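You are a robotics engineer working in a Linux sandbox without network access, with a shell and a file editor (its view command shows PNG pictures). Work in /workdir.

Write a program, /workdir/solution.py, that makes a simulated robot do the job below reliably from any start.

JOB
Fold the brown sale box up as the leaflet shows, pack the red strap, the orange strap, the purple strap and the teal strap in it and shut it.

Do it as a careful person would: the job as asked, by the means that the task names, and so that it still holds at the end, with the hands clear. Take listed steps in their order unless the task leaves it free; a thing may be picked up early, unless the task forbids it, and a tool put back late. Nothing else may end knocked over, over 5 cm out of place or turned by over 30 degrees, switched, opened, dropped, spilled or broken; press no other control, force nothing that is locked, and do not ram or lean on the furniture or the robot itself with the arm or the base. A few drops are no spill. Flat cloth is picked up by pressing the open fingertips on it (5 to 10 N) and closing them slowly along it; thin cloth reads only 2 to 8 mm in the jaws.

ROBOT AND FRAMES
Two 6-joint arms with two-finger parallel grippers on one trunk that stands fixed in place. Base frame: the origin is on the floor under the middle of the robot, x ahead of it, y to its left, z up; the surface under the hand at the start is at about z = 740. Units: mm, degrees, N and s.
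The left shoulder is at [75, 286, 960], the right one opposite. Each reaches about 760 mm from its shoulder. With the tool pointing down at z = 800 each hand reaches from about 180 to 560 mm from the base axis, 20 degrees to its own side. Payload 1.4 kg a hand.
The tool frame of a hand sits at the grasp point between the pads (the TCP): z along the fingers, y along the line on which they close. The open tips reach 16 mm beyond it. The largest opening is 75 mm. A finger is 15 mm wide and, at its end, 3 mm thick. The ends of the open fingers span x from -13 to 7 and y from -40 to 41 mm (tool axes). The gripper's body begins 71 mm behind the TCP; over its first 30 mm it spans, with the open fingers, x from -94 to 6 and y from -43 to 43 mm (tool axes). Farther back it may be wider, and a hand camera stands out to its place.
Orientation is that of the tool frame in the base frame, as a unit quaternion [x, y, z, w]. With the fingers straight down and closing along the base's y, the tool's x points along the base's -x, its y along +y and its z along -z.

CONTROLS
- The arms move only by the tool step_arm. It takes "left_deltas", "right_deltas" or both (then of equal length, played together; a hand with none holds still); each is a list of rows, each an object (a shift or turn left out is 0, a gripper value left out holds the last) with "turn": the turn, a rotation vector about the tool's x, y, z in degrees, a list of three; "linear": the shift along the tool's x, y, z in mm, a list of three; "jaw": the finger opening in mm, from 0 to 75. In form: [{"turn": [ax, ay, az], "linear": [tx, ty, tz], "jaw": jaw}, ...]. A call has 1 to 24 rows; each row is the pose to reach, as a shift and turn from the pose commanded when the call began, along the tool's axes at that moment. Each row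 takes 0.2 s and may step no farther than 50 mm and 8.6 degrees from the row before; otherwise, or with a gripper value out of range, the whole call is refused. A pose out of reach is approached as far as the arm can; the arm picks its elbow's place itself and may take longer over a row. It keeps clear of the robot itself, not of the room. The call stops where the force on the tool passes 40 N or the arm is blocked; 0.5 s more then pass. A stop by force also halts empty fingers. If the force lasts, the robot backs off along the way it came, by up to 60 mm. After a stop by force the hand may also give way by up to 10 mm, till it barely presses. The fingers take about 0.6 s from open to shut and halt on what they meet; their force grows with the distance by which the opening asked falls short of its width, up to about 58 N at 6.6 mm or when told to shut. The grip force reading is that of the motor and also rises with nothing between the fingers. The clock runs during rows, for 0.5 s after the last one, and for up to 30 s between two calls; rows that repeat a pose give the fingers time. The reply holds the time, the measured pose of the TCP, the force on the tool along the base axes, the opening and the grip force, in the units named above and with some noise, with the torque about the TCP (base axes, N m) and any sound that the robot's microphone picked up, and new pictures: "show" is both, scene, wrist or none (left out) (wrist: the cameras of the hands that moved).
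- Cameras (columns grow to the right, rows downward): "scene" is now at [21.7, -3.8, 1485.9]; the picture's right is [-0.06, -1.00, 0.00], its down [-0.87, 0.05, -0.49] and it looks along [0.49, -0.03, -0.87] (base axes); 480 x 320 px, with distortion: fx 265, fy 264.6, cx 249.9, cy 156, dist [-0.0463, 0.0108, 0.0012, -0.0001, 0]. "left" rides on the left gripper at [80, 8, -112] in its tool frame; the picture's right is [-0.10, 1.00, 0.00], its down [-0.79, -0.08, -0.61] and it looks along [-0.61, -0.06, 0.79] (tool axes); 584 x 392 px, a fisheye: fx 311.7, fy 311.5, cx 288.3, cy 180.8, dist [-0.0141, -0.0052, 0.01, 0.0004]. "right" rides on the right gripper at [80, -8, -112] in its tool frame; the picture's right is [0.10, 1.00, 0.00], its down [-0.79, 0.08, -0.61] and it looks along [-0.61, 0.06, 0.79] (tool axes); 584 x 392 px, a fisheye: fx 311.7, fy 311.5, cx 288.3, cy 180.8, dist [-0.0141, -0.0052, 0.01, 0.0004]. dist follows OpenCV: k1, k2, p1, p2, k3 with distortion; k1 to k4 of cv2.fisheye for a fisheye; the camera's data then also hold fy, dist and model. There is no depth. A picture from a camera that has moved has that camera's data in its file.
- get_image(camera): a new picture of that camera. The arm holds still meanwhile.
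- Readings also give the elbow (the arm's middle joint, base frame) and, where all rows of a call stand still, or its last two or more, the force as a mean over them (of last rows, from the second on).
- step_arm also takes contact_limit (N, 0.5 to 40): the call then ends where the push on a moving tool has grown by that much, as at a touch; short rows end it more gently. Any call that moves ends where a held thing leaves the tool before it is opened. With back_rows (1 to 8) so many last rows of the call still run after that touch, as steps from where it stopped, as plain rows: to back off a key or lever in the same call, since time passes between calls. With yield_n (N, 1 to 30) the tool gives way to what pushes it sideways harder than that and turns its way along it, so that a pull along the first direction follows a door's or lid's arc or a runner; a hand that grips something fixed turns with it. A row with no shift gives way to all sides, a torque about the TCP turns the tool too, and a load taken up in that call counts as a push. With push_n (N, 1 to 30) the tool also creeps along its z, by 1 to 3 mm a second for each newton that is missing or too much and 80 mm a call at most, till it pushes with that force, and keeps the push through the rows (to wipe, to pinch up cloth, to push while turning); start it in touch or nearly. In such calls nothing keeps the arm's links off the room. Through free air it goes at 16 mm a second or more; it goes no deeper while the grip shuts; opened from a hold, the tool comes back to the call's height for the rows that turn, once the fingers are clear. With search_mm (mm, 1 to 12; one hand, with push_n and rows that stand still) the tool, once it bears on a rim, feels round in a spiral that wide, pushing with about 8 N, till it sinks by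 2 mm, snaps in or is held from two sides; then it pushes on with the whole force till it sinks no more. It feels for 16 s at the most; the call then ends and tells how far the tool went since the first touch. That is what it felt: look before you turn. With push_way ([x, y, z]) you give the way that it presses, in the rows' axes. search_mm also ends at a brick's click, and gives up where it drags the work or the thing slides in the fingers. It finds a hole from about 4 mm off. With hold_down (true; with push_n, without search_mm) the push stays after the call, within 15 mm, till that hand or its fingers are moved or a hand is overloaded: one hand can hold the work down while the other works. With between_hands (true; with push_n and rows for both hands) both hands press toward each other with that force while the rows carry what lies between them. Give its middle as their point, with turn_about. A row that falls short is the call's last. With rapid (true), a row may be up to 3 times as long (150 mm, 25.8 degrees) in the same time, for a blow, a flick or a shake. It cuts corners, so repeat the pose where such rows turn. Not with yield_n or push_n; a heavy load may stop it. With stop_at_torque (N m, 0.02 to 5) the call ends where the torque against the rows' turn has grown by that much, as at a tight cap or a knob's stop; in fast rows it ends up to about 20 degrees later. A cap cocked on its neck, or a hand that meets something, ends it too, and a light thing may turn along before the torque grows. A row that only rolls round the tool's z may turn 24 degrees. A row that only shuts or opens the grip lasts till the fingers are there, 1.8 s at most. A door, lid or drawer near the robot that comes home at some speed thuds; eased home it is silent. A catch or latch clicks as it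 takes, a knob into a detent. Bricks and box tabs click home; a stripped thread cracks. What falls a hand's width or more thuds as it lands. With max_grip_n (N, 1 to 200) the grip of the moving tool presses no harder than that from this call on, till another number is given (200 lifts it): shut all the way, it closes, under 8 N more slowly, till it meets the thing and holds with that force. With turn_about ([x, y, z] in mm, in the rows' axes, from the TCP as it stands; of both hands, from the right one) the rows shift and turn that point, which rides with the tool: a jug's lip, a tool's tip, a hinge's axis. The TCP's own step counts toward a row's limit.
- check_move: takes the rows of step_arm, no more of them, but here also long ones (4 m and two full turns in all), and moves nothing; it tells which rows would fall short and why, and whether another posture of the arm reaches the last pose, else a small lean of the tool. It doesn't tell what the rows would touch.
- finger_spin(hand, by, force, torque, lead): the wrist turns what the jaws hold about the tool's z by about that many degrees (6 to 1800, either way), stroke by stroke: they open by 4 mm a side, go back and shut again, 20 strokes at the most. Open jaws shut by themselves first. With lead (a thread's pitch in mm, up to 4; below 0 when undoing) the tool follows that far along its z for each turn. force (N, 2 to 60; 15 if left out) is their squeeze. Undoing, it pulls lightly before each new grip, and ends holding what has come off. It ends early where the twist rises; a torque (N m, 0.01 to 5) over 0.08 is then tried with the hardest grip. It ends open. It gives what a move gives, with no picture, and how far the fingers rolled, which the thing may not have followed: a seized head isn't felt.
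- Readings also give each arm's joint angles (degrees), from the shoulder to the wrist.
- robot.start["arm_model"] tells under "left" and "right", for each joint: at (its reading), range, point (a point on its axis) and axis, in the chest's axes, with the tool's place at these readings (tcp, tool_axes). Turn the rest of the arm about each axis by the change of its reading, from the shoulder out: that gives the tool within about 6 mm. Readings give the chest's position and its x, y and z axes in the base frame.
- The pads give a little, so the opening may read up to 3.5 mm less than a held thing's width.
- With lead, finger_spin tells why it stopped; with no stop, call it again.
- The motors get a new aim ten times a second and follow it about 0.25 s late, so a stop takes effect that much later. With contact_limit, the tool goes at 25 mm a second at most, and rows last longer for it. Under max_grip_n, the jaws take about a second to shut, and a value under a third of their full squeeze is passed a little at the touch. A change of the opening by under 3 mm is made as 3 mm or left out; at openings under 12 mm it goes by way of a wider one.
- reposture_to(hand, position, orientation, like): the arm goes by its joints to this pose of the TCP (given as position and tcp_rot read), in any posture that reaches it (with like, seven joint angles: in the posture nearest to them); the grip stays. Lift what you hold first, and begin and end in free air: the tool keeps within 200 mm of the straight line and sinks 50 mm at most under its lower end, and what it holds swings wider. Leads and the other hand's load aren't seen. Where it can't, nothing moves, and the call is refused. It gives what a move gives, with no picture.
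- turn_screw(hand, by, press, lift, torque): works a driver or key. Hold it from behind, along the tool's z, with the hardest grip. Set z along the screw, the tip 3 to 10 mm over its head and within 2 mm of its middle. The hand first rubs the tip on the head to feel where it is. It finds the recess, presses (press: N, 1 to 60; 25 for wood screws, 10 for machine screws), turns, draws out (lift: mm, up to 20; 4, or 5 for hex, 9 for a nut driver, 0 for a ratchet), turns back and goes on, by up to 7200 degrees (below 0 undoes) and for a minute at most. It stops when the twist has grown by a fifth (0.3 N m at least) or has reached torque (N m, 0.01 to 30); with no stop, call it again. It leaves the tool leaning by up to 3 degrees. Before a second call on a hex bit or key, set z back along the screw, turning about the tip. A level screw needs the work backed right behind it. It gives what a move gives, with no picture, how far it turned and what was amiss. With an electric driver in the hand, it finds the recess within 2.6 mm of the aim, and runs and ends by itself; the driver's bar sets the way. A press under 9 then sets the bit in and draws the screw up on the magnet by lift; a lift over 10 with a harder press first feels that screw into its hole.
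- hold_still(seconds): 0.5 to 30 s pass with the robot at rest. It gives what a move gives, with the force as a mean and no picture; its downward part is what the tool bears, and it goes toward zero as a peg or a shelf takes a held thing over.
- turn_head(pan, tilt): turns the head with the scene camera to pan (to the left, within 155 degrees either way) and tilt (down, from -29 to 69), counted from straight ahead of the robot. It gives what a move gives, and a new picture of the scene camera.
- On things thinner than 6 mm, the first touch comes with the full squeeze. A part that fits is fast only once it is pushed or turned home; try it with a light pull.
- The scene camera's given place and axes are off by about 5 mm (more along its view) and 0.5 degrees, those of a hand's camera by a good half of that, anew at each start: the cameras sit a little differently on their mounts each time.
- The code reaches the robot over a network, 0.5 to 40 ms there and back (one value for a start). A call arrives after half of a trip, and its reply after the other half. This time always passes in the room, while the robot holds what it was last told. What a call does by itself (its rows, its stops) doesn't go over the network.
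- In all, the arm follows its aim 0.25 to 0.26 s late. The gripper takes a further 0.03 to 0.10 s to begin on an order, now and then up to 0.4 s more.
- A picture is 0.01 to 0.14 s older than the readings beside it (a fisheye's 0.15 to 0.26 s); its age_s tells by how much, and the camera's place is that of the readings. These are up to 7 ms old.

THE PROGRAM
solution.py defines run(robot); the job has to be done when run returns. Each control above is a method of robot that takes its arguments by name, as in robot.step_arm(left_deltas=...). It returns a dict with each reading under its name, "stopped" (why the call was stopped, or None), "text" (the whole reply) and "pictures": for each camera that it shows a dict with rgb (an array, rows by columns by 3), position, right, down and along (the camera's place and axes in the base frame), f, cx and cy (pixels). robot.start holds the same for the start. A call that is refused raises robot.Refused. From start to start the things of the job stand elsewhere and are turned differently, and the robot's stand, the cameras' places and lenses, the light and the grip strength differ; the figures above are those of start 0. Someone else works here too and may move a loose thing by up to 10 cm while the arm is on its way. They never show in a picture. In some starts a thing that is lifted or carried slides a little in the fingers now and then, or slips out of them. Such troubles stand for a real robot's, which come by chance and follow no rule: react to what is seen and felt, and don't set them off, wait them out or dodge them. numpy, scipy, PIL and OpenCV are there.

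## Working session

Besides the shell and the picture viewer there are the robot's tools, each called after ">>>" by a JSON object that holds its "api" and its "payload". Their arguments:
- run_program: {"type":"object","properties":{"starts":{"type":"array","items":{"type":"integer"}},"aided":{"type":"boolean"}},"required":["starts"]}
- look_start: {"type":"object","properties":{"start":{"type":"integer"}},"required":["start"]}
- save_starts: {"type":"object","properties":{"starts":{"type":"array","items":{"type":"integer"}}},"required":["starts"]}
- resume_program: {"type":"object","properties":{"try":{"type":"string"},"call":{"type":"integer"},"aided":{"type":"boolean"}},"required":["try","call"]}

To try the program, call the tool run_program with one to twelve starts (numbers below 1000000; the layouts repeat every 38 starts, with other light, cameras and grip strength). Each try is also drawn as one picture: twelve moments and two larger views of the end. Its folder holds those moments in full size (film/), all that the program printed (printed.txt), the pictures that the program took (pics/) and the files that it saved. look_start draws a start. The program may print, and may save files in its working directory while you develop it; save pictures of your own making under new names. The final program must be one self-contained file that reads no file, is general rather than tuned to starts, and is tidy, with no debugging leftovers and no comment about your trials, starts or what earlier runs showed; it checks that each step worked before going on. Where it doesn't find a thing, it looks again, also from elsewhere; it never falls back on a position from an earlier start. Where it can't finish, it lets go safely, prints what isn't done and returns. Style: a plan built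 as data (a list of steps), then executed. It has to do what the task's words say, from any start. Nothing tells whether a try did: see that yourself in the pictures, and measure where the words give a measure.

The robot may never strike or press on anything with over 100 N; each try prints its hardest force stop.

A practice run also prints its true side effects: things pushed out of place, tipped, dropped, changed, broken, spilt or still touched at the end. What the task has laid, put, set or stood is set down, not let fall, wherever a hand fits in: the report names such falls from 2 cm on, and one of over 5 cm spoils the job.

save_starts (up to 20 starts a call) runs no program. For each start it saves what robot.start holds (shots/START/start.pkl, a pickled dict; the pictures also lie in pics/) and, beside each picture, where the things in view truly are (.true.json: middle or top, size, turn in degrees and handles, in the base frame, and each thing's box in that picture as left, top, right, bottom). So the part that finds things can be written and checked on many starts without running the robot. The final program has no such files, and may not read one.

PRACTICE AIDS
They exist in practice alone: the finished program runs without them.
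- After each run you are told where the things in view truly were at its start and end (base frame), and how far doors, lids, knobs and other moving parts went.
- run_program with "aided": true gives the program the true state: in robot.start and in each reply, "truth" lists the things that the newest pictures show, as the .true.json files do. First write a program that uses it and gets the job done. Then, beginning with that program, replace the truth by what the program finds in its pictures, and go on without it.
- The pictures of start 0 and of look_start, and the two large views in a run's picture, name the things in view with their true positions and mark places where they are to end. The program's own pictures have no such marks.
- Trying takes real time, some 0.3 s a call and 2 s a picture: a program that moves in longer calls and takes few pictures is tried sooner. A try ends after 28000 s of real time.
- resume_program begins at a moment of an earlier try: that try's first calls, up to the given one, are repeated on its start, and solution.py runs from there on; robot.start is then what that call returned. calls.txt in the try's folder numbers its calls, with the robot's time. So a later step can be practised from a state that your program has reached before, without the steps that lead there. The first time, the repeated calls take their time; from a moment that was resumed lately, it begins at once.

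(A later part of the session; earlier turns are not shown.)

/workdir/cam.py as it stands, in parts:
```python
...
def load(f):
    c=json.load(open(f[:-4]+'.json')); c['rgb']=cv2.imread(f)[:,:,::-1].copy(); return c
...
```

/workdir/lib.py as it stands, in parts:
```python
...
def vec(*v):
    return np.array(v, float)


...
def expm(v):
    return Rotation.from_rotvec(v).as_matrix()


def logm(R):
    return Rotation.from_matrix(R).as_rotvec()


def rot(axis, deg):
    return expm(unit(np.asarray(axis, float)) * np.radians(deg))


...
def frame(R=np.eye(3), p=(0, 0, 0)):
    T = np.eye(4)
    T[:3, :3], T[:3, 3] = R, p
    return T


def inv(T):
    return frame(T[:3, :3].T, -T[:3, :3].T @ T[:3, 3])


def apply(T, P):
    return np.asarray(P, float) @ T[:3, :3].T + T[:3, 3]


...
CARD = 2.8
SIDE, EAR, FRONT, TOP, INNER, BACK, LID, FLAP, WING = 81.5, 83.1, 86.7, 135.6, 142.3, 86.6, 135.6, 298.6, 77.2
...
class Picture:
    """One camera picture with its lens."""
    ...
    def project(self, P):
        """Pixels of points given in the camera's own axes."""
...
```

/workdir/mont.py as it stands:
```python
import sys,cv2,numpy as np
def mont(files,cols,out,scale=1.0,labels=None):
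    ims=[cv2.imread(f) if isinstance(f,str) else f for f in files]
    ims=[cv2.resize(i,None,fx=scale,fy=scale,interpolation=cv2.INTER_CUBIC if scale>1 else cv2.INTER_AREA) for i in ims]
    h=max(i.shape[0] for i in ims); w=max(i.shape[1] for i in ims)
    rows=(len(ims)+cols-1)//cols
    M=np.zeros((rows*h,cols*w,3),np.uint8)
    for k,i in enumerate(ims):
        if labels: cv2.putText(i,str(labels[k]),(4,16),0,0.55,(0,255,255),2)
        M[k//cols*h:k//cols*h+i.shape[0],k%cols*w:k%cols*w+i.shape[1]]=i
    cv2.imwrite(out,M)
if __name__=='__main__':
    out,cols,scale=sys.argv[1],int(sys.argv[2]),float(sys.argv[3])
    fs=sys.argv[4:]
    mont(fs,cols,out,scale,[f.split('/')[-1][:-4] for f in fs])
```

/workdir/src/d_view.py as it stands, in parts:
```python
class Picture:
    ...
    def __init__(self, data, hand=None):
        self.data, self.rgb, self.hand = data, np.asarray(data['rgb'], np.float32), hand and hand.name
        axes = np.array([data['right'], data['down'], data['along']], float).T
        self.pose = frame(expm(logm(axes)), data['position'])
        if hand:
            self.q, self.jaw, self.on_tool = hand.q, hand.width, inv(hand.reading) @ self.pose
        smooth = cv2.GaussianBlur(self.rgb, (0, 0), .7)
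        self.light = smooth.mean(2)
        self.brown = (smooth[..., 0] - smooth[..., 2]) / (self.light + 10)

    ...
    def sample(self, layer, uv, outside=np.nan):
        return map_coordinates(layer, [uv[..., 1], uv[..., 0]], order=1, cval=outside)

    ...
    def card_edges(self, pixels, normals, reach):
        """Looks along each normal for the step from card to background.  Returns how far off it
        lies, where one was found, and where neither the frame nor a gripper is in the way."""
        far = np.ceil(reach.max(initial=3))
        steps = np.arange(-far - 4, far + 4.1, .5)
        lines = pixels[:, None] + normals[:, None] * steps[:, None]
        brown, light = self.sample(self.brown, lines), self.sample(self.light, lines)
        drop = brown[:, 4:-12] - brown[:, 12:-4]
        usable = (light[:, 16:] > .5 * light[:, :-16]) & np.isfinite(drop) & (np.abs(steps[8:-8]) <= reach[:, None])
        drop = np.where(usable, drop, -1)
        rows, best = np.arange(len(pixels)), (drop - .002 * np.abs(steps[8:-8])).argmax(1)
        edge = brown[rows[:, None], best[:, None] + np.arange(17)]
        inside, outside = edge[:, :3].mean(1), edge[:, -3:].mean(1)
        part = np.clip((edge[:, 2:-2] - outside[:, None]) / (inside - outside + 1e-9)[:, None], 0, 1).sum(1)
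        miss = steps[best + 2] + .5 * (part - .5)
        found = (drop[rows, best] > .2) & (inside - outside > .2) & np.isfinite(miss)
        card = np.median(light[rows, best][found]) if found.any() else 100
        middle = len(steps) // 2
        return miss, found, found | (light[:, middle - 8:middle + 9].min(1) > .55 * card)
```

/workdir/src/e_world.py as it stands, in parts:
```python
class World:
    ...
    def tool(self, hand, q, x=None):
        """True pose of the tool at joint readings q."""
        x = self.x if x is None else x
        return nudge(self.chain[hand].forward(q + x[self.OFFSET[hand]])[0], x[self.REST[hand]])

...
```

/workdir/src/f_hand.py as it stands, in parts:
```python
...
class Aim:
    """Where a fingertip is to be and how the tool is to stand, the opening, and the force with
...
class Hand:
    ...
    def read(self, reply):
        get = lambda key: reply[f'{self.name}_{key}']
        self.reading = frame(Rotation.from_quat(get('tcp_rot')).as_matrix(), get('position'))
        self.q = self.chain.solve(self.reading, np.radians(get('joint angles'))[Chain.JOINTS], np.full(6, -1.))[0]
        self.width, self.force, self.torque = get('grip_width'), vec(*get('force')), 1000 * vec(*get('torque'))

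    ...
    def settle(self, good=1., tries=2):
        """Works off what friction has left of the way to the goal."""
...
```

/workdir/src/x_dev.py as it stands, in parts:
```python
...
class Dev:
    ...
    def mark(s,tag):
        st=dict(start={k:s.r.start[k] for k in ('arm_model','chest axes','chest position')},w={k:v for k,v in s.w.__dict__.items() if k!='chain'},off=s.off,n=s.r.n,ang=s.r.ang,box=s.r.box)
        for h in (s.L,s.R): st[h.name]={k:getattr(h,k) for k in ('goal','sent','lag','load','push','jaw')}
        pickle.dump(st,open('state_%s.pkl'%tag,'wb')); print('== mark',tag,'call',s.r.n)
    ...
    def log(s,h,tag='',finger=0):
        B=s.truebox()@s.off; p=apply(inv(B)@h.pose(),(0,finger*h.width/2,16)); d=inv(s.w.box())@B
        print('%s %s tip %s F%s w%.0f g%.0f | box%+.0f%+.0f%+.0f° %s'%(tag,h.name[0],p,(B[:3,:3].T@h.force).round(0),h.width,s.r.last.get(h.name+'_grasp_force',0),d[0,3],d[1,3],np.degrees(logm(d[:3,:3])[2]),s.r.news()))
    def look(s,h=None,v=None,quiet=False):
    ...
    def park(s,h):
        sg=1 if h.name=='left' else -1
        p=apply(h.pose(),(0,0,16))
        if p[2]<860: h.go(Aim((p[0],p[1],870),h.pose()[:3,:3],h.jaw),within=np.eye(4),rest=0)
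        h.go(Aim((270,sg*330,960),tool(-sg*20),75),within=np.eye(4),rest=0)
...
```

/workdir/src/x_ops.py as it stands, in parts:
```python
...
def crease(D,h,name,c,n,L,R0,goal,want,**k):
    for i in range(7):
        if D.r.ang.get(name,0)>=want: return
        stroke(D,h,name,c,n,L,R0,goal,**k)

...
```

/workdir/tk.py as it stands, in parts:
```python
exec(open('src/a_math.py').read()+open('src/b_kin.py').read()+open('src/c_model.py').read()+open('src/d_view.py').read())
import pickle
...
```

```bash
cd /workdir && cat src/x_dev.py src/x_ops.py; cat mk.sh; cat e.py; cat ov.py
```

```text
import pickle
np.set_printoptions(precision=1,suppress=True,linewidth=200)
TN={'left side':'side-','right side':'side+','left front ear':'front ear-','right front ear':'front ear+','left back ear':'back ear-','right back ear':'back ear+','front wall':'front','wall top':'top','inner wall':'inner','back wall':'back','lid':'lid','left lid wing':'wing-','right lid wing':'wing+','lid flap':'flap'}
SH=dict(zip(TN.values(),'S- S+ FE- FE+ BE- BE+ F T I B L W- W+ FL'.split()))
class Spy:
    def __init__(s,robot):
        s.r=robot; s.bad=0; s.start=robot.start; s.Refused=robot.Refused; s.ang={}; s.box=None; s.n=0; s.note(robot.start); s.shown={}; s.things={}
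    def note(s,r):
        for t in r.get('truth',[]):
            n=t['name'][15:]
            if t['name']=='brown sale box': s.box=t
            elif n in TN and 'now' in t: s.ang[TN[n]]=t['now']
        for l in r.get('text','').split('\n'):
            if any(w in l for w in ('reach','sound','heard','click','thud','crack')): print('   !!',l.replace('out of reach, approached as far as the arm can','OOR')[:130])
        if r.get('stopped'): print('   !! stop',r['stopped'][:110])
        if 'out of reach' in r.get('text',''):
            s.bad+=1
            if s.bad>1: raise Trouble('blocked')
    def __getattr__(s,k):
        def f(**kw):
            r=getattr(s.r,k)(**kw); s.n+=1; s.note(r); s.last=r; return r
        return f
    def news(s):
        o=' '.join('%s %.0f'%(SH[k],v) for k,v in s.ang.items() if abs(v-s.shown.get(k,0))>.9); s.shown.update({k:v for k,v in s.ang.items() if abs(v-s.shown.get(k,0))>.9})
        return o+(' tilt%d'%s.box['tilt'] if s.box['tilt'] else '')
class Dev:
    def __init__(s,robot,state=None):
        old=pickle.load(open(state,'rb')) if isinstance(state,str) else state
        if old: robot.start.update({k:v for k,v in old['start'].items() if k not in robot.start})
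        s.r=Spy(robot); s.w=World(robot.start); s.L,s.R=[Hand(s.r,s.w,h) for h in HANDS]; s.views=[]
        if old:
            s.w.__dict__.update(old['w']); s.r.n=old['n']; s.r.ang={**old['ang'],**s.r.ang}; s.r.box=s.r.box or old['box']
            for h in (s.L,s.R): h.__dict__.update(old[h.name])
        else: s.w.x[:3]=*s.r.box['centre'][:2],np.radians(s.r.box['yaw'])
        s.off=old.get('off',inv(s.truebox())@s.w.box()) if old else np.eye(4)
    def mark(s,tag):
        st=dict(start={k:s.r.start[k] for k in ('arm_model','chest axes','chest position')},w={k:v for k,v in s.w.__dict__.items() if k!='chain'},off=s.off,n=s.r.n,ang=s.r.ang,box=s.r.box)
        for h in (s.L,s.R): st[h.name]={k:getattr(h,k) for k in ('goal','sent','lag','load','push','jaw')}
        pickle.dump(st,open('state_%s.pkl'%tag,'wb')); print('== mark',tag,'call',s.r.n)
    def truebox(s): b=s.r.box; return frame(rot(Z,b['yaw']),(*b['centre'][:2],740))
    def log(s,h,tag='',finger=0):
        B=s.truebox()@s.off; p=apply(inv(B)@h.pose(),(0,finger*h.width/2,16)); d=inv(s.w.box())@B
        print('%s %s tip %s F%s w%.0f g%.0f | box%+.0f%+.0f%+.0f° %s'%(tag,h.name[0],p,(B[:3,:3].T@h.force).round(0),h.width,s.r.last.get(h.name+'_grasp_force',0),d[0,3],d[1,3],np.degrees(logm(d[:3,:3])[2]),s.r.news()))
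    def look(s,h=None,v=None,quiet=False):
        v=v or (h.view() if h else Picture(s.r.get_image(camera='scene')['pictures']['scene']))
        B=s.truebox()@s.off; d=inv(s.w.box())@B
        if np.linalg.norm(d[:2,3])>4 or abs(logm(d[:3,:3])[2])>.03: s.w.x[:3]=*B[:2,3],logm(B[:3,:3])[2]
        s.w.loosen()
        for k,a in s.r.ang.items(): s.w.expect(k,a,.5)
        sh=s.w.update(v); s.views.append((v.data,v.hand,s.w.camera(v)[0],s.w.box(),s.w.angles()))
        s.off=inv(s.truebox())@s.w.box(); d=inv(s.off)
        if not quiet or sh<.45: print('  look',v.hand,'%.2f'%sh,'box',s.w.x[:2],'%.1f'%np.degrees(s.w.x[2]),'err',d[:2,3],'%.1f'%np.degrees(logm(d[:3,:3])[2]),s.r.news())
    def park(s,h):
        sg=1 if h.name=='left' else -1
        p=apply(h.pose(),(0,0,16))
        if p[2]<860: h.go(Aim((p[0],p[1],870),h.pose()[:3,:3],h.jaw),within=np.eye(4),rest=0)
        h.go(Aim((270,sg*330,960),tool(-sg*20),75),within=np.eye(4),rest=0)
    def init(s):
        for h in (s.L,s.R): s.park(h)
        s.look(quiet=True); o=s.w.box()[:3,3]
        for h,sg in ((s.L,-1),(s.R,1)):
            vs=[]
            for p,R in (((-30,-sg*110,140),tool(0,0,0)),((-20,-sg*70,90),tool(sg*80,sg*60,15)),((0,-sg*90,90),tool(-sg*40,sg*30,20))):
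                h.go(Aim(o+p,R,75),within=np.eye(4)); vs.append(h.view())
            s.w.calibrate_mount(vs)
            for v in vs: s.look(v=v,quiet=True)
            print(h.name,'mount',s.w.mount[h.name][:3],'off',np.degrees(s.w.x[World.OFFSET[h.name]]))
            s.park(h)
    def done(s): pickle.dump(s.views,open('views.pkl','wb'))

def run(robot):
    D=Dev(robot,STATE)
    try: go(D,D.L,D.R)
    except Trouble as t: print('TROUBLE',t)
    D.done()

cos=lambda a:np.cos(np.radians(a)); sin=lambda a:np.sin(np.radians(a))
def stroke(D,h,name,c,n,L,R0,goal=140,rest=None,press=23,roll=30,flat=25,dwell=20,grip=12):
    rho=D.r.ang.get(name,0) if rest is None else rest
    d=min(71-L*cos(rho)-(3 if rho>20 else 0),54); f=-int(np.sign(R0[:,1]@n)); axis=np.cross(n,Z); Rt=lambda a:rot(axis,a)@R0
    p=c-d*n+CARD*Z; F=-press*Z; hover=max(45,L*sin(rho)+22); th0=-4.3 if rho<8 else -1 if rho<20 else 0
    def rep(a):
        t=apply(inv(D.truebox()@D.off)@h.pose(),(0,f*h.width/2,16)); G=h.force@D.w.box()[:3,:3]
        return ' |%d w%.0f x%.0f z%.1f F%.0f,%.0f g%.0f %s'%(a,h.width,(c-t)@n,t[2],G@n,G[2],D.r.last[h.name+'_grasp_force'],D.r.news())
    def width(th,phi):
        if phi<90+th: return d*cos(th)+L*cos(phi-th)+1.4*sin(phi-th)-1.4*sin(th)
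        return (d*sin(phi)+1.4+1.4*cos(phi))/sin(phi-th)
    early=6*(rho>=55)
    h.go(Aim(p+early*n+hover*Z,Rt(th0),75,f)); D.look(h,quiet=True); out=name
    if early: h.go(Aim(p+early*n+(L*sin(rho)-15)*Z,Rt(th0),75,f,speed=80),rest=0)
    h.go(Aim(p+8*Z,Rt(th0),75,f,speed=80)); h.settle()
    h.go(Aim(p,Rt(th0),75,f,speed=30),*[Aim(p,Rt(th0),75,f,F*k) for k in (.3,.55,.75,.9,1)],rest=1); out+=' d%d'%d+rep(th0)
    if rho<55:
        s0=L*sin(rho)+2*(rho<8); phi=lambda th:min(th+np.degrees(np.arcsin(min(1,(s0+d*sin(th))/L))),rho+2.2*(th-th0))
        bite=8 if rho<8 else 3
        if rho<8:
            h.go(Aim(p,Rt(th0),L+3,f,F,span=d+L-2),max_grip_n=grip,rest=3); out+=rep(th0)
            d=h.width+1.5-L*cos(rho); p[:2]=tipof(D,h,Aim(p,R0,h.width,f).point)[:2]
        path=[(th,width(th,phi(th))-2) for th in (th0+2,3,6,10,15,20,25,roll)]
        h.go(*[Aim(p,Rt(th),np.clip(w-bite,0,75),f,F,span=w,speed=30 if th<11 else 50) for th,w in path],rest=1,max_grip_n=grip); out+=rep(roll); a=roll
        if rho>=8 and goal>90:
            end=min(90+roll+np.degrees(np.arcsin((d*cos(roll)-7)/L)),goal)
            ws=np.linspace(h.width,width(roll,end),int((h.width-width(roll,end))/3.1)+1)[1:]
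            for part in np.array_split(ws,3): h.go(*[Aim(p,Rt(roll),w,f,F) for w in part],rest=2,max_grip_n=30); out+=rep(end)
        h.go(*[Aim(p,Rt(roll),x,f,F) for x in np.linspace(min(75,h.width+4),75,4)],Aim(p,Rt(0),75,f,F*.5),Aim(p+max(hover,L+18)*Z,Rt(0),75,f,speed=120),rest=1)
    else:
        r=min(d-14,.68*L); F=F*.8
        def on(g):
            u,z=d+r*cos(g)+1.4*sin(g),r*sin(g)-1.4*cos(g)-1.4
            return np.degrees(np.arctan2(z,u)),min(75,np.hypot(u,z))
        path=[*zip(np.linspace(0,on(100)[0],6)[1:],np.linspace(75,on(100)[1],6)[1:]),*[on(g) for g in (112,124,134)]]
        h.go(*[Aim(p,Rt(a),w,f,F,speed=70) for a,w in path],rest=2,max_grip_n=18); a,w=path[-1]; out+=rep(134)
        tip=lambda g:c+n*(r*cos(g)+1.4*sin(g))+Z*(1.4+r*sin(g)-1.4*cos(g))
        h.go(*[Aim(tip(134+(goal-134)*k),Rt(a+(3-a)*min(1,1.5*k)),w,-f,-Z*np.interp(k,(0,.3,1),(12,10,flat))) for k in np.linspace(0,1,8)[1:]],rest=dwell,max_grip_n=60); out+=rep(goal)+' F%.0f'%h.force[2]
        h.go(Aim(tip(142),Rt(3),w,-f,speed=60),*[Aim(tip(g),Rt(3),w+(75-w)*k,-f,speed=100) for g,k in ((120,.5),(95,1),(65,1))],Aim(tip(65)+(L+20-tip(65)[2])*Z,Rt(3),75,-f,speed=120),rest=1)
    print(out,'| rest',D.r.news())

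def crease(D,h,name,c,n,L,R0,goal,want,**k):
    for i in range(7):
        if D.r.ang.get(name,0)>=want: return
        stroke(D,h,name,c,n,L,R0,goal,**k)

def hold(D,h,p,R,force=12,jaw=75):
    h.go(Aim(vec(*p,90),R,jaw)); D.look(h,quiet=True); h.go(Aim(vec(*p,8),R,jaw,speed=100)); h.settle(2)
    h.go(Aim(vec(*p,CARD),R,jaw,speed=30),Aim(vec(*p,CARD),R,jaw,0,-force*Z),rest=1)
def unhold(D,h,z=90):
    T=inv(D.w.box())@h.pose(); p=apply(T,(0,0,16)); h.go(Aim(vec(p[0],p[1],z),T[:3,:3],h.jaw,speed=100),rest=0)



def outward(D,h,p):
    d=D.w.box()[:3,:3].T@(apply(D.w.box(),p)-h.chain.points[0]); return np.degrees(np.arctan2(d[1],d[0]))

cos=lambda a:np.cos(np.radians(a)); sin=lambda a:np.sin(np.radians(a))
def ear(D,h,s,e,end=158):
    lean=max(0,42/np.tan(np.radians(D.r.ang['side+' if s>0 else 'side-'])))
    def aim(x,y,z,w,f,speed): return Aim(vec(s*(SIDE+x),e*(EAR+y),z)-(6.5-Aim(Z,R,0).point[0])*R[:,0],R,np.clip(w,0,75),f*s*int(np.sign(R[0,1])),speed=speed)
    def first(a,z=10,speed=70): return aim(np.interp(a,(0,30),(lean,0))-44*sin(a)+1.4*cos(a),44*cos(a)+1.4*sin(a),z,65,1,speed)
    def second(a,z=28,speed=70,y=0):
        off=np.interp(a,(135,155),(lean,1)); x=off-46*sin(a)+np.interp(a,(45,90,135),(5.5,2,-1.4))
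        return aim(x,y or 46*cos(a)+1.4*sin(a),z,(off+np.interp(a,(30,80,130,150),(7,16,16,1.5))-x)/abs(R[0,1]),-1,speed)
    rest=D.r.ang[('back' if e>0 else 'front')+' ear'+('+' if s>0 else '-')]
    for tilt,az in [(t,a) for t in (0,10,20,30) for a in (85,78,71,64)]:
        R=tool(e*az,-e*90,tilt); a0=rest-14-.7*(90-az)*(s*e<0)
        if h.room([first(a0,70),first(95),second(20),second(end),second(60,70)])>4: break
    h.go(first(a0,70,200)); D.look(h,quiet=True); h.go(first(a0,10,100),rest=0)
    out='ear t%d az%d'%(tilt,az)
    for a in (40,98):
        h.go(*[first(x) for x in np.linspace(a0,a,int((a-a0)/12)+2)[1:]],rest=1); out+=' | %d %s'%(a,D.r.news()); a0=a
    h.go(first(65,15,100),first(35,25,100),aim(-20,66,28,65,1,150),second(20,y=66,speed=150),second(20),rest=0); a0=20; out+=' | r %s'%D.r.news()
    for a in (80,130,end):
        h.go(*[second(x) for x in np.linspace(a0,a,int((a-a0)/12)+2)[1:]],rest=4 if a==end else 0,max_grip_n=25); out+=' | %d w%.0f %s'%(a,h.width,D.r.news()); a0=a
    h.go(second(145),second(130),second(110),second(85),second(65),second(65,70,150)); D.log(h,out+' |')
def front(D,h):
    def aim(y,z,t,w=0,speed=70): return Aim((0,y,z),tool(0,90,t),w,1,speed=speed)
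    h.go(aim(-212,50,40,speed=200)); D.look(h,quiet=True); h.go(aim(-208,8,45)); h.settle(); h.go(aim(-200,3,45),aim(-182,3,45),rest=0); D.log(h,'in',1)
    h.go(*[aim(-FRONT-np.interp(a,(0,30),(92,85))*cos(a),1.4+87*sin(a),np.interp(a,(30,105),(45,25))) for a in (8,15,25,40,55,70,85,97)],rest=1); D.log(h,'arc',1)
    def over(G):
        T=np.interp(G,(45,105,180),(28,88,90)); F=np.interp(G,(45,70),(88,92)); r=31
        _,y,z=apply(placed(dict(front=F,top=T,inner=G-T))['inner'],(0,-INNER-r,0)); t=np.interp(G,(50,125),(22,0))
        return aim(y+np.interp(G,(45,90),(-3,0)),z,t,np.clip((y+FRONT+np.interp(G,(90,115),(6,0)))/cos(t),0,75))
    for A in ((55,70),(85,100),(115,130),(145,160),(170,180)):
        h.go(*[over(G) for G in A],rest=2,max_grip_n=25); D.log(h,'top%d'%A[-1],1)
    h.go(Aim((0,-83.3,18),tool(0),0,0),rest=4,max_grip_n=30); D.log(h,'pinch',1)
    h.go(Aim((0,-83.3,18),tool(0),40,0),rest=3); D.log(h,'open',1)
    h.go(Aim((0,-83.3,90),tool(0),40,0)); D.log(h,'up',1)

def tipof(D,h,point): return apply(inv(D.w.box())@h.pose(),point)
def flatten(D,h,name,c,n,L,az,goal=151,dwell=10):
    rho=D.r.ang[name]; r=L-12
    def A(a,up=0,push=(0,0,0),speed=70): return Aim(c+n*(r*cos(a)+4*sin(a))+Z*(1.4+r*sin(a)-1.4*cos(a)+up),R,0,0,push,speed=speed)
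    def angle():
        t=tipof(D,h,A(goal).point)-c; u,z=t@n-3,t[2]-1.4
        return np.degrees(np.arctan2(z,u)+1.4/np.hypot(u,z))
    for tilt in (0,8,16,24,32):
        R=tool(az,outward(D,h,c),tilt)
        if h.room([A(rho-25,45),A(goal)])>5: break
    h.go(A(rho-25,45,speed=200)); D.look(h,quiet=True); h.go(*[A(a) for a in np.linspace(rho-25,138,7)],A(goal,0,-n*4-Z*4),rest=2); out='flat t%d '%tilt
    for force in range(8,33,3):
        out+='|%.0f %s'%(angle(),D.r.news())
        if angle()>goal-1.5: break
        h.go(A(goal,0,-n*5-Z*force),rest=1)
    play({h:[(h.sent,0)]*dwell}); out+=' |%.0f %s %s'%(angle(),D.r.news(),h.force)
    h.go(A(goal-5),*[A(a,speed=100) for a in (125,105,85,65)],A(65,40,speed=150),rest=1); D.log(h,out+' |')

def lift(D,h,c,n,L,R0,tau=6,push=10,down=5,upto=40,tag=''):
    f=int(np.sign(R0[:,1]@n)); R=rot(np.cross(n,Z),-tau)@R0
    def A(a,F=push,dn=0,out=0,up=0,speed=25):
        u=n*cos(a)+Z*sin(a)
        return Aim(c+u*(L+out)+Z*(3*sin(tau)+up),R,75,f,-u*F-Z*dn+(Z*cos(a)-n*sin(a))*min(a,8)/4*(F>0),speed=speed)
    h.go(A(0,0,0,8,45,200)); D.look(h,quiet=True); h.go(A(0,0,0,7,4,100)); h.settle()
    def rep(t):
        p=tipof(D,h,A(0).point)-c; return ' |%s r%.0f z%.1f F%.0f,%.0f %s'%(t,np.hypot(p@n,p[2])-L,p[2],h.force@D.w.box()[:3,:3]@n,h.force[2],D.r.news())
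    h.go(A(0,0,down,6),A(0,down,down,3),A(0,down+3,down),A(0,push,down),A(0,push,down/2),rest=1); out=tag+rep('in')
    h.go(*[A(a*49/L) for a in (0,2,4,7,10,14)],rest=0); out+=rep(14)
    h.go(*[A(a,speed=50) for a in np.linspace(20*49/L,upto,4)],rest=1); out+=rep(upto)
    h.go(A(upto,0,0,0,0,50),A(upto*.6,0,0,8,0,100),A(upto,0,0,14,40,150),rest=0); D.log(h,out+' |')

def lift2(D,h,upto=60,tau=6):
    R=rot(np.cross(-Y,Z),-tau)@tool(0); f=-1
    def A(G,F,dn=0,out=0,up=0,speed=25):
        fr=min(G*.27,12); inn=min(G*.3,13)
        p=apply(placed(dict(front=fr,top=G-fr-inn,inner=inn))['inner'],(0,-INNER_EDGE,0)); u=unit(p-vec(0,-FRONT,0))
        return Aim(p-out*Y+Z*(3*sin(tau)+up),R,75,f,-u*F-Z*dn+np.cross(u,X)*min(G,8)/4*(F>0),speed=speed)
    h.go(A(0,0,0,8,45,200)); D.look(h,quiet=True); h.go(A(0,0,0,7,4,100)); h.settle()
    h.go(A(0,0,5,6),A(0,5,5,3),A(0,8,5),A(0,10,5),A(0,10,2.5),rest=1); D.log(h,'in',f)
    h.go(*[A(G,10) for G in (0,2,4,7,10,14,20,28)],rest=0); D.log(h,'28',f)
    h.go(*[A(G,F,speed=50) for G,F in zip(np.linspace(38,upto+25,5),(9,7,5,4,3))],rest=4); D.log(h,'top',f)
    h.go(A(upto+25,0,0,0,0,50),A(upto*.6,0,0,10,0,100),A(upto*.6,0,0,20,0,150),rest=0); D.log(h,'off',f)

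def upright(D,h,s,y=-30,az=90):
    c=vec(s*SIDE,y,0); n=s*X
    def A(x,z,speed=70): return Aim(c+n*(x+4.4)+Z*z,R,0,0,speed=speed)
    for tilt in (0,8,16,24,32):
        R=tool(az,outward(D,h,c),tilt)
        if h.room([A(16,80),A(-4,40)])>5: break
    h.go(A(16,80,200),A(16,40,100),A(-4,40,40),rest=2); o=D.r.news()
    h.go(A(10,40,40),A(10,80,150),rest=0); D.log(h,'upright t%d %s |'%(tilt,o))
def front(D,h):
    def aim(y,z,t,w=0,speed=70,push=(0,0,0)): return Aim((0,y,z),tool(0,90,t),w,1,push,speed=speed)
    h.go(aim(-212,50,40,speed=200)); D.look(h,quiet=True); h.go(aim(-208,8,45)); h.settle(); h.go(aim(-200,3,45),aim(-180,3,45),rest=0); D.log(h,'in',1)
    h.go(*[aim(-FRONT-np.interp(a,(0,30,85),(90,82,78))*cos(a),1.4+np.interp(a,(30,85),(82,78))*sin(a),np.interp(a,(30,105),(45,25))) for a in (8,15,25,40,55,70,85,97)],rest=1); D.log(h,'arc',1)
    def over(T,I,r,t,push=0):
        G=T+I; _,y,z=apply(placed(dict(front=91,top=T,inner=I))['inner'],(0,-INNER-r,0))
        return aim(y,z,t,np.clip((y+FRONT+np.interp(G,(90,115),(6,0)))/cos(t),0,75),40,push*(Y*cos(G)-Z*sin(G)))
    for A in (((22,20,24,25,2),(35,20,24,25,3),(50,20,25,22,3),(65,20,26,18,3)),((80,20,28,15,3),(88,25,32,10,3)),((90,35,36,5,3),(90,45,39,2,3)),((90,55,40,0,3),(90,62,40,0,3))):
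        h.go(*[over(*a) for a in A],rest=2,max_grip_n=25); D.log(h,'top%d %d'%A[-1][:2],1)
    D.mark('rolled')
    for g in (8,14,20,28,40):
        h.go(Aim((0,-88.1,13),tool(0),0,-1,span=0),rest=5,max_grip_n=g); D.log(h,'pinch%d'%g,1)
        if h.width<10: break
    h.view()
    h.go(Aim((0,-88.1,13),tool(0),30,-1,span=20),rest=3); D.log(h,'open',1)
    h.go(Aim((0,-83.3,110),tool(0),40,0)); D.log(h,'up',1)
#!/bin/bash
# mk.sh experiment.py [state.pkl]
cd /workdir
cat src/[a-f]_*.py src/x_dev.py > solution.py
if [ -n "$2" ]; then python3 - "$2" >> solution.py <<'P'
import sys,base64,zlib
print("import base64,zlib\nSTATE=pickle.loads(zlib.decompress(base64.b64decode(%r)))"%base64.b64encode(zlib.compress(open(sys.argv[1],'rb').read())))
P
else echo "STATE=None" >> solution.py; fi
cat src/x_ops.py $1 >> solution.py; python3 -m py_compile solution.py; date
def go(D,L,R):
    for s,m in ((-1,'-'),(1,'+')): crease(D,L,'wing'+m,vec(s*WING,225,0),s*X,40.8,tool(-90),168,88,flat=18,dwell=8)
    D.mark('wings')
from lib import *
import pickle,sys
from mont import mont
def overlay(v,gain=1.3):
    data,hand,cam,box,ang=v; P=Picture(data); im=np.clip(np.asarray(data['rgb'])[...,::-1]*gain,0,255).astype(np.uint8).copy()
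    panels=placed(ang); T=np.array([panels[n] for n in NAMES])[MARK_PANEL]
    Q=np.einsum('nij,nj->ni',T[:,:3,:3],MARKS)+T[:,:3,3]; eye=apply(inv(box),cam[:3,3])
    w,d=first_hit(panels,eye,Q); ok=(w<0)|(d>.97); C=apply(inv(cam)@box,Q); ok&=C[:,2]>10
    for u,v_ in P.project(C[ok]): cv2.circle(im,(int(round(u)),int(round(v_))),0,(0,255,0),-1)
    return im
if __name__=='__main__':
    ims=[]
    for a in sys.argv[1:]:
        r,i=a.split(':'); import glob
        ims.append(overlay(pickle.load(open(glob.glob('runs/%s*/views.pkl'%r)[0],'rb'))[int(i)]))
    mont(ims,2,'v/a.png',1.15,sys.argv[1:])
```

```bash
cd /workdir && cat src/[a-f]_*.py > lib.py && cat runs/058_start1/printed.txt | cut -c1-330 && python3 -c "
import pickle
v=pickle.load(open('runs/058_start1/views.pkl','rb')); print(len(v))" && python3 ov.py 058:1 058:3 058:5 058:8
```

```text
wing- d30 |-4 w75 x25 z0.1 F3,28 g0 BE- 87 FE- 90 F 89 T 88 I 91 FL 94 S- 90 FE+ 90 S+ 90 BE+ 87 |-4 w67 x26 z1.9 F4,27 g8  |30 w53 x28 z3.6 F3,24 g0 W- 6 | rest 
wing- d30 |-4 w75 x29 z1.5 F1,26 g0  |-4 w71 x30 z1.8 F4,26 g12  |30 w53 x20 z3.7 F1,22 g5 W- 63 | rest W- 30
wing- d32 |0 w75 x34 z1.5 F2,26 g0  |30 w43 x36 z3.3 F4,24 g0 W- 103 |151 w33 x37 z3.2 F3,25 g0 W- 118 |151 w25 x37 z3.3 F4,23 g0 W- 136 |151 w18 x37 z3.1 F4,25 g0 W- 154 | rest W- 81
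wing- d54 |0 w74 x51 z1.4 F3,27 g0  |134 w42 x52 z3.7 F-2,19 g0 W- 127 |168 w40 x53 z2.6 F2,21 g4 W- 158 F21 | rest W- 89
  look left 0.42 box [392.1 -93.6] -3.0 err [-11.9  -5. ] -1.0 
wing+ d30 |-4 w74 x27 z3.3 F-9,25 g0  |-4 w64 x21 z2.1 F-0,22 g10  |30 w50 x26 z0.8 F0,23 g0  | rest 
wing+ d30 |-4 w74 x29 z4.1 F-11,25 g0  |-4 w61 x19 z2.1 F-4,20 g10  |30 w48 x25 z0.2 F-0,22 g0  | rest 
  look left 0.43 box [389.7 -95. ] -4.7 err [-6.4 -3.6] 0.7 
wing+ d30 |-4 w74 x28 z3.7 F-6,26 g0  |-4 w64 x25 z1.8 F0,21 g11  |30 w50 x28 z0.9 F-2,23 g0  | rest 
  look left 0.40 box [389.7 -95. ] -4.7 err [-5.3 -4.5] -0.3 
wing+ d30 |-4 w74 x27 z2.6 F-11,24 g0  |-4 w68 x23 z2.0 F1,20 g16  |30 w54 x29 z0.1 F-0,22 g0 W+ 4 | rest 
  look left 0.41 box [389.7 -95. ] -4.7 err [-3.3 -4.3] -0.3 
wing+ d30 |-4 w74 x27 z5.4 F-9,26 g0 W+ 2 tilt2 |-4 w44 x-0 z2.2 F-0,20 g9 W+ 0 |30 w32 x-2 z-0.3 F2,21 g0 W+ 4 | rest 
wing+ d30 |-4 w74 x27 z2.8 F-5,25 g0  |-4 w63 x22 z1.3 F-1,21 g13  |30 w48 x16 z-0.4 F1,20 g1 W+ 43 | rest W+ 21
   !! stop stopped in row 3 (left hand): the force on the tool passed its limit at 42 N (the readings are from after the 
wing+ d29 |0 w75 x27 z1.6 F-3,25 g0  |30 w50 x24 z0.1 F3,18 g3 W+ 56 |147 w38 x6 z0.0 F6,15 g1 W+ 43 |147 w31 x1 z5.0 F6,16 g19 W+ 46 |147 w29 x0 z6.1 F6,19 g28 W+ 47 | rest W+ 26
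== mark wings call 496
11
```

View /workdir/v/a.png

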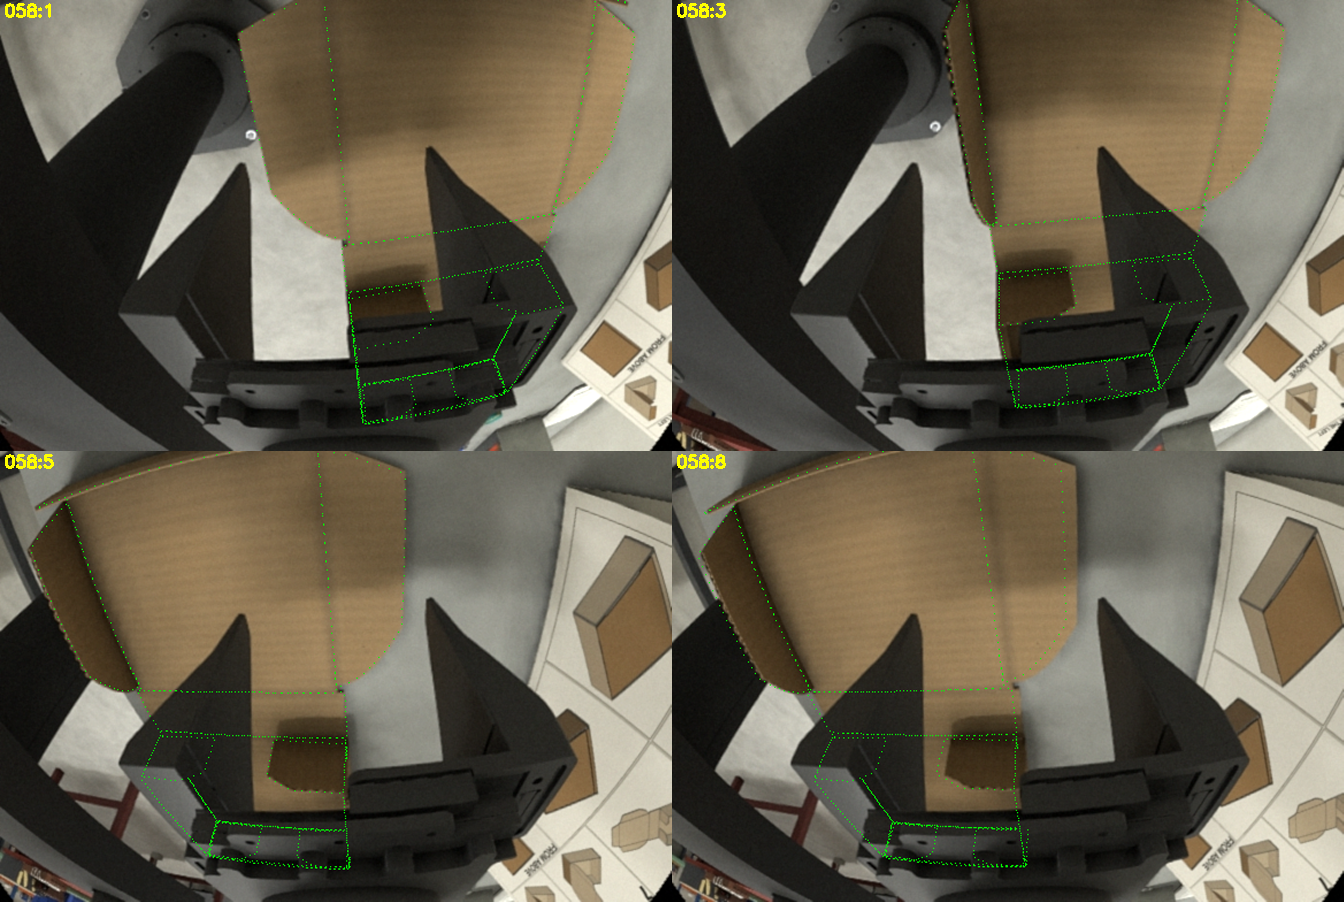

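```bash
cd /workdir && cat > t9.py <<'E'
from lib import *
import pickle,glob
from mont import mont
def mask(P,on_tool,w):
    m=np.zeros(P.rgb.shape[:2],np.uint8)
    for s in (-1,1):
        pts=[(x,s*(w/2+y),z) for x,y,z in ((7,0,16),(7,3,16),(-5,0,16),(-5,3,16),(7,0,-55),(7,30,-55),(-45,0,-55),(-45,30,-55),(7,30,-72),(7,0,-72))]
        cv2.fillConvexPoly(m,cv2.convexHull(P.project(apply(inv(on_tool),pts)).astype(np.int32)),1)
    pts=[(x,y,z) for x in (8,-30) for y in (-60,-30,0,30,60) for z in (-56,-120)]
    cv2.fillConvexPoly(m,cv2.convexHull(P.project(apply(inv(on_tool),pts)).astype(np.int32)),1)
    return m
ims=[]
for r,i in (('058',5),('053',0),('050',0),('048',0)):
    data,hand,cam,box,ang=pickle.load(open(glob.glob('runs/%s*/views.pkl'%r)[0],'rb'))[i]
    P=Picture(data); s=1 if hand=='left' else -1
    R=np.array([[-.10*s,1,0],[-.79,-.08*s,-.61],[-.61,-.06*s,.79]]).T
    im=np.clip(np.asarray(data['rgb'])[...,::-1]*1.8,0,255).astype(np.uint8).copy()
    w=75 if r=='058' else 0
    m=mask(P,frame(expm(logm(R)),(80,8*s,-112)),w)
    cv2.drawContours(im,cv2.findContours(m,cv2.RETR_LIST,cv2.CHAIN_APPROX_NONE)[0],-1,(0,255,0),1); ims.append(im)
mont(ims,2,'v/a.png',1.0,['']*4)
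E
python3 t9.py
```

```text
(no output)
```

View /workdir/v/a.png

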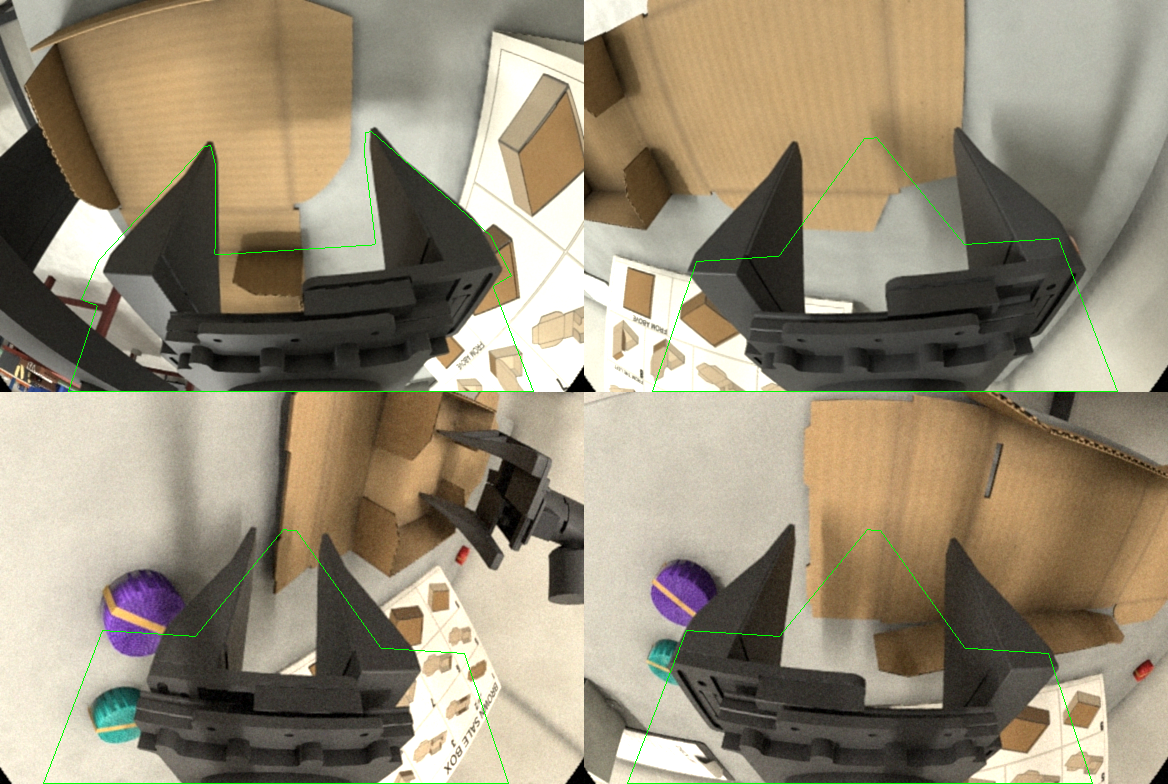

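```bash
cd /workdir && python3 - <<'E'
import re
s=open('src/d_view.py').read()
s=s.replace("""        if hand:
            self.q, self.jaw, self.on_tool = hand.q, hand.width, inv(hand.reading) @ self.pose
""","""        self.own = np.zeros(self.rgb.shape[:2], np.uint8)
        if hand:
            self.q, self.jaw, self.on_tool = hand.q, hand.width, inv(hand.reading) @ self.pose
            finger = vec((7, 0, 16), (7, 3, 16), (-5, 0, 16), (7, 30, -55), (-45, 0, -55), (7, 30, -72), (7, 0, -72))
            body = [(x, y, z) for x in (8, -30) for y in (-60, -30, 0, 30, 60) for z in (-63, -120)]
            for part in [body] + [(finger + Y * self.jaw / 2) * (1, side, 1) for side in (-1, 1)]:
                pixels = self.project(apply(inv(self.on_tool), part)).astype(np.int32)
                cv2.fillConvexPoly(self.own, cv2.convexHull(pixels), 1)
            self.own = cv2.dilate(self.own, np.ones((9, 9)))
""")
s=s.replace("""        found = (drop[rows, best] > .2) & (inside - outside > .2) & np.isfinite(miss)
""","""        free = self.sample(self.own, pixels, 1) == 0
        found = free & (drop[rows, best] > .2) & (inside - outside > .2) & np.isfinite(miss)
""")
s=s.replace("found | (light[:, middle - 8:middle + 9].min(1) > .55 * card)","found | free & (light[:, middle - 8:middle + 9].min(1) > .55 * card)")
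open('src/d_view.py','w').write(s)
E
cat > e.py <<'E'
def go(D,L,R):
    D.park(L); D.look(); 
    h=L; c=vec(WING,225,0); n=X; Lw=40.8
    h.go(Aim(c+70*Z-20*n,tool(-90),75)); D.look(h); D.look(h)
    crease(D,L,'wing+',c,n,40.8,tool(-90),168,88,flat=18,dwell=8)
    D.park(L); D.look()
    D.mark('wings')
E
./mk.sh e.py runs/058_start1/state_wings.pkl
```

```text
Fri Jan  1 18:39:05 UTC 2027
```

>>> {"api": "resume_program", "payload": {"try": "058_start1", "call": 496, "aided": true}}

```text
start 1: the program ran to its end; ended at 1094 s after 86 calls; force stops 1, the hardest at 42 N; side effects: none; picture: runs/059_start1/film.png
truly, at the start (base frame, mm): brown sale box middle [390.0, -96.0, 741.0], turned 1.0 degrees; red strap middle [642.0, 340.0, 750.0], turned 92.0 degrees; brown sale box inside top [390.0, -94.0, 743.0], turned 1.0 degrees; orange strap middle [520.0, 357.0, 750.0], turned -107.0 degrees; purple strap middle [430.0, -369.0, 750.0], turned 40.0 degrees; teal strap middle [517.0, -411.0, 750.0], turned 61.0 degrees; brown sale box left lid wing middle [289.0, 122.0, 741.0], turned to 0.0 degrees (shut 90.0, open 0.0); brown sale box lid middle [385.0, 121.0, 741.0], turned to 0.0 degrees (shut 90.0, open 0.0); brown sale box left back ear middle [282.0, 12.0, 741.0], turned to 0.0 degrees (shut 90.0, open 0.0); brown sale box back wall middle [387.0, 15.0, 741.0], turned to -0.0 degrees (shut 90.0, open 0.0); brown sale box left front ear middle [287.0, -211.0, 741.0], turned to -0.0 degrees (shut 90.0, open 0.0); brown sale box front wall middle [393.0, -207.0, 741.0], turned to -0.0 degrees (shut 90.0, open 0.0); brown sale box wall top middle [394.0, -235.0, 741.0], turned to -0.0 degrees (shut 90.0, open 0.0);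 brown sale box inner wall middle [395.0, -263.0, 741.0], turned to 0.0 degrees (shut 90.0, open 0.0); brown sale box lid flap middle [382.0, 222.0, 741.0], turned to 0.0 degrees (shut 90.0, open 0.0); brown sale box left side middle [284.0, -99.0, 741.0], turned to -0.0 degrees (shut 90.0, open 0.0)
truly, at the end (base frame, mm): brown sale box middle [403.0, -85.0, 742.0], turned -1.0 degrees; red strap middle [642.0, 340.0, 750.0], turned 92.0 degrees; brown sale box inside top [403.0, -84.0, 743.0], turned -1.0 degrees; orange strap middle [520.0, 357.0, 750.0], turned -107.0 degrees; purple strap middle [430.0, -369.0, 750.0], turned 40.0 degrees; teal strap middle [517.0, -411.0, 750.0], turned 61.0 degrees; brown sale box wall top middle [402.0, -169.0, 791.0], turned to 87.8 degrees (shut 90.0, open 0.0); brown sale box lid flap middle [408.0, 212.0, 762.0], turned to 94.1 degrees (shut 90.0, open 0.0); brown sale box front wall middle [402.0, -172.0, 766.0], turned to 89.4 degrees (shut 90.0, open 0.0); brown sale box left lid wing middle [329.0, 136.0, 761.0], turned to 88.8 degrees (shut 90.0, open 0.0); brown sale box inner wall middle [402.0, -165.0, 767.0], turned to 91.4 degrees (shut 90.0, open 0.0); brown sale box left side middle [322.0, -84.0, 766.0], turned to 89.8 degrees (shut 90.0, open 0.0); brown sale box lid middle [406.0, 132.0, 741.0], turned to 0.0 degrees (shut 90.0, open 0.0); brown sale box right lid wing middle [502.0, 134.0, 745.0], turned to 10.1 degrees (shut 90.0, open 0.0); brown sale box right side middle [485.0, -87.0, 766.0], turned to 90.0 degrees (shut 90.0, open 0.0); brown sale box left back ear middle [350.0, 0.0, 766.0], turned to 87.1 degrees (shut 90.0, open 0.0)
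truly, parts that move: brown sale box left lid wing turns from 90 (shut) to 0 (open) degrees: 0 at the start, 0 to 157.6 on the way, 88.8 at the end; brown sale box lid turns from 90 (shut) to 0 (open) degrees: 0 at the start, -0.2 to 0.1 on the way, 0 at the end; brown sale box left back ear turns from 90 (shut) to 0 (open) degrees: 0 at the start, 0 to 87.3 on the way, 87.1 at the end; brown sale box back wall turns from 90 (shut) to 0 (open) degrees: -0 at the start, -0.1 to -0 on the way, -0 at the end; brown sale box left front ear turns from 90 (shut) to 0 (open) degrees: -0 at the start, -0 to -0 on the way, -0 at the end; brown sale box front wall turns from 90 (shut) to 0 (open) degrees: -0 at the start, -0 to 89.4 on the way, 89.4 at the end; brown sale box wall top turns from 90 (shut) to 0 (open) degrees: -0 at the start, -0 to 87.9 on the way, 87.8 at the end; brown sale box inner wall turns from 90 (shut) to 0 (open) degrees: 0 at the start, 0 to 91.4 on the way, 91.4 at the end
   !! stop stopped in row 3 (left hand): the force on the tool passed its limit at 42 N (the readings are from after the 
  look None 0.98 box [ 387.6 -105.5] -1.2 err [-7.6 -1.6] 0.2 W- 89 BE- 87 FE- 90 F 89 T 88 I 91 FL 94 S- 90 FE+ 90 S+ 90 W+ 26 BE+ 86
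  look left 0.85 box [ 386.7 -105.8] -1.6 err [-6.6 -1.3] 0.6 
  look left 0.85 box [ 386.7 -105.8] -1.6 err [-6.7 -1.4] 0.6 
wing+ d31 |0 w74 x36 z1.2 F-1,27 g0 W+ -0 |30 w46 x42 z-0.1 F3,22 g0 W+ 12 |149 w37 x42 z-0.1 F2,22 g0  |149 w28 x42 z-0.3 F2,21 g0  |149 w18 x41 z-0.3 F4,22 g0  | rest W+ 13
wing+ d31 |-1 w74 x38 z1.4 F-4,27 g0 W+ 0 |30 w54 x43 z-0.1 F3,22 g0 W+ 11 |149 w40 x44 z0.2 F4,19 g0  |149 w28 x44 z-0.3 F4,19 g0  |149 w18 x44 z-0.1 F4,18 g0  | rest 
wing+ d30 |-1 w74 x42 z1.8 F-4,26 g0 W+ 0 tilt1 |30 w57 x49 z0.3 F3,21 g0 W+ 11 |149 w43 x48 z0.2 F3,21 g0  |149 w30 x48 z0.2 F3,19 g0  |149 w17 x48 z-0.0 F4,19 g0  | rest 
wing+ d30 |-1 w74 x38 z1.8 F-7,29 g0 W+ 1 tilt1 |30 w54 x48 z0.3 F2,22 g0 W+ 10 |148 w40 x48 z-0.2 F3,21 g0  |148 w28 x48 z-0.1 F4,19 g0  |148 w18 x48 z-0.2 F4,21 g0  | rest 
wing+ d30 |-1 w74 x45 z0.9 F-1,27 g0 W+ -0 |30 w56 x50 z-0.0 F3,22 g0 W+ 10 |148 w42 x49 z-0.1 F4,19 g0  |148 w30 x50 z-0.1 F3,18 g0  |148 w17 x50 z-0.0 F5,19 g0  | rest 
wing+ d30 |-1 w74 x38 z1.8 F-4,27 g0 W+ 1 tilt1 |30 w57 x45 z0.0 F3,21 g0 W+ 10 |148 w43 x44 z-0.3 F3,22 g0  |148 w33 x45 z-0.4 F3,21 g0  |148 w17 x44 z-0.4 F4,19 g0  | rest 
wing+ d30 |-1 w74 x39 z2.2 F-5,28 g0 W+ 1 tilt1 |30 w57 x46 z0.0 F3,22 g0 W+ 10 |148 w44 x45 z-0.1 F3,20 g0  |148 w30 x46 z-0.5 F3,20 g0  |148 w18 x45 z-0.4 F3,22 g0  | rest 
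  look None 0.98 box [411.2 -83.9] -1.1 err [-8.2 -1.2] 0.1 
== mark wings call 582
```

```bash
cd /workdir && cat > e.py <<'E'
def go(D,L,R):
    h=L; c=vec(WING,225,0); n=X; Lw=40.8; R0=tool(-90); f=-int(np.sign(R0[:,1]@n)); axis=np.cross(n,Z); Rt=lambda a:rot(axis,a)@R0
    d=30; p=c-d*n+CARD*Z; F=-23*Z; th0=-1
    def lg(t): D.log(h,t+' tq%.0f'%(h.torque@D.w.box()[:3,:3]@axis),f)
    h.go(Aim(p+45*Z,Rt(th0),75,f)); D.look(h); lg('hover')
    h.go(Aim(p+8*Z,Rt(th0),75,f,speed=80)); lg('8'); h.settle(); lg('settled'); D.look(h); lg('looked')
    h.go(Aim(p,Rt(th0),75,f,speed=30)); lg('touch')
    for k in (.15,.3,.55,.75,1): h.go(Aim(p,Rt(th0),75,f,F*k),rest=1); lg('k%.2f'%k)
    D.look(h)
E
./mk.sh e.py runs/059_start1/state_wings.pkl
```

```text
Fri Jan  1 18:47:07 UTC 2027
```

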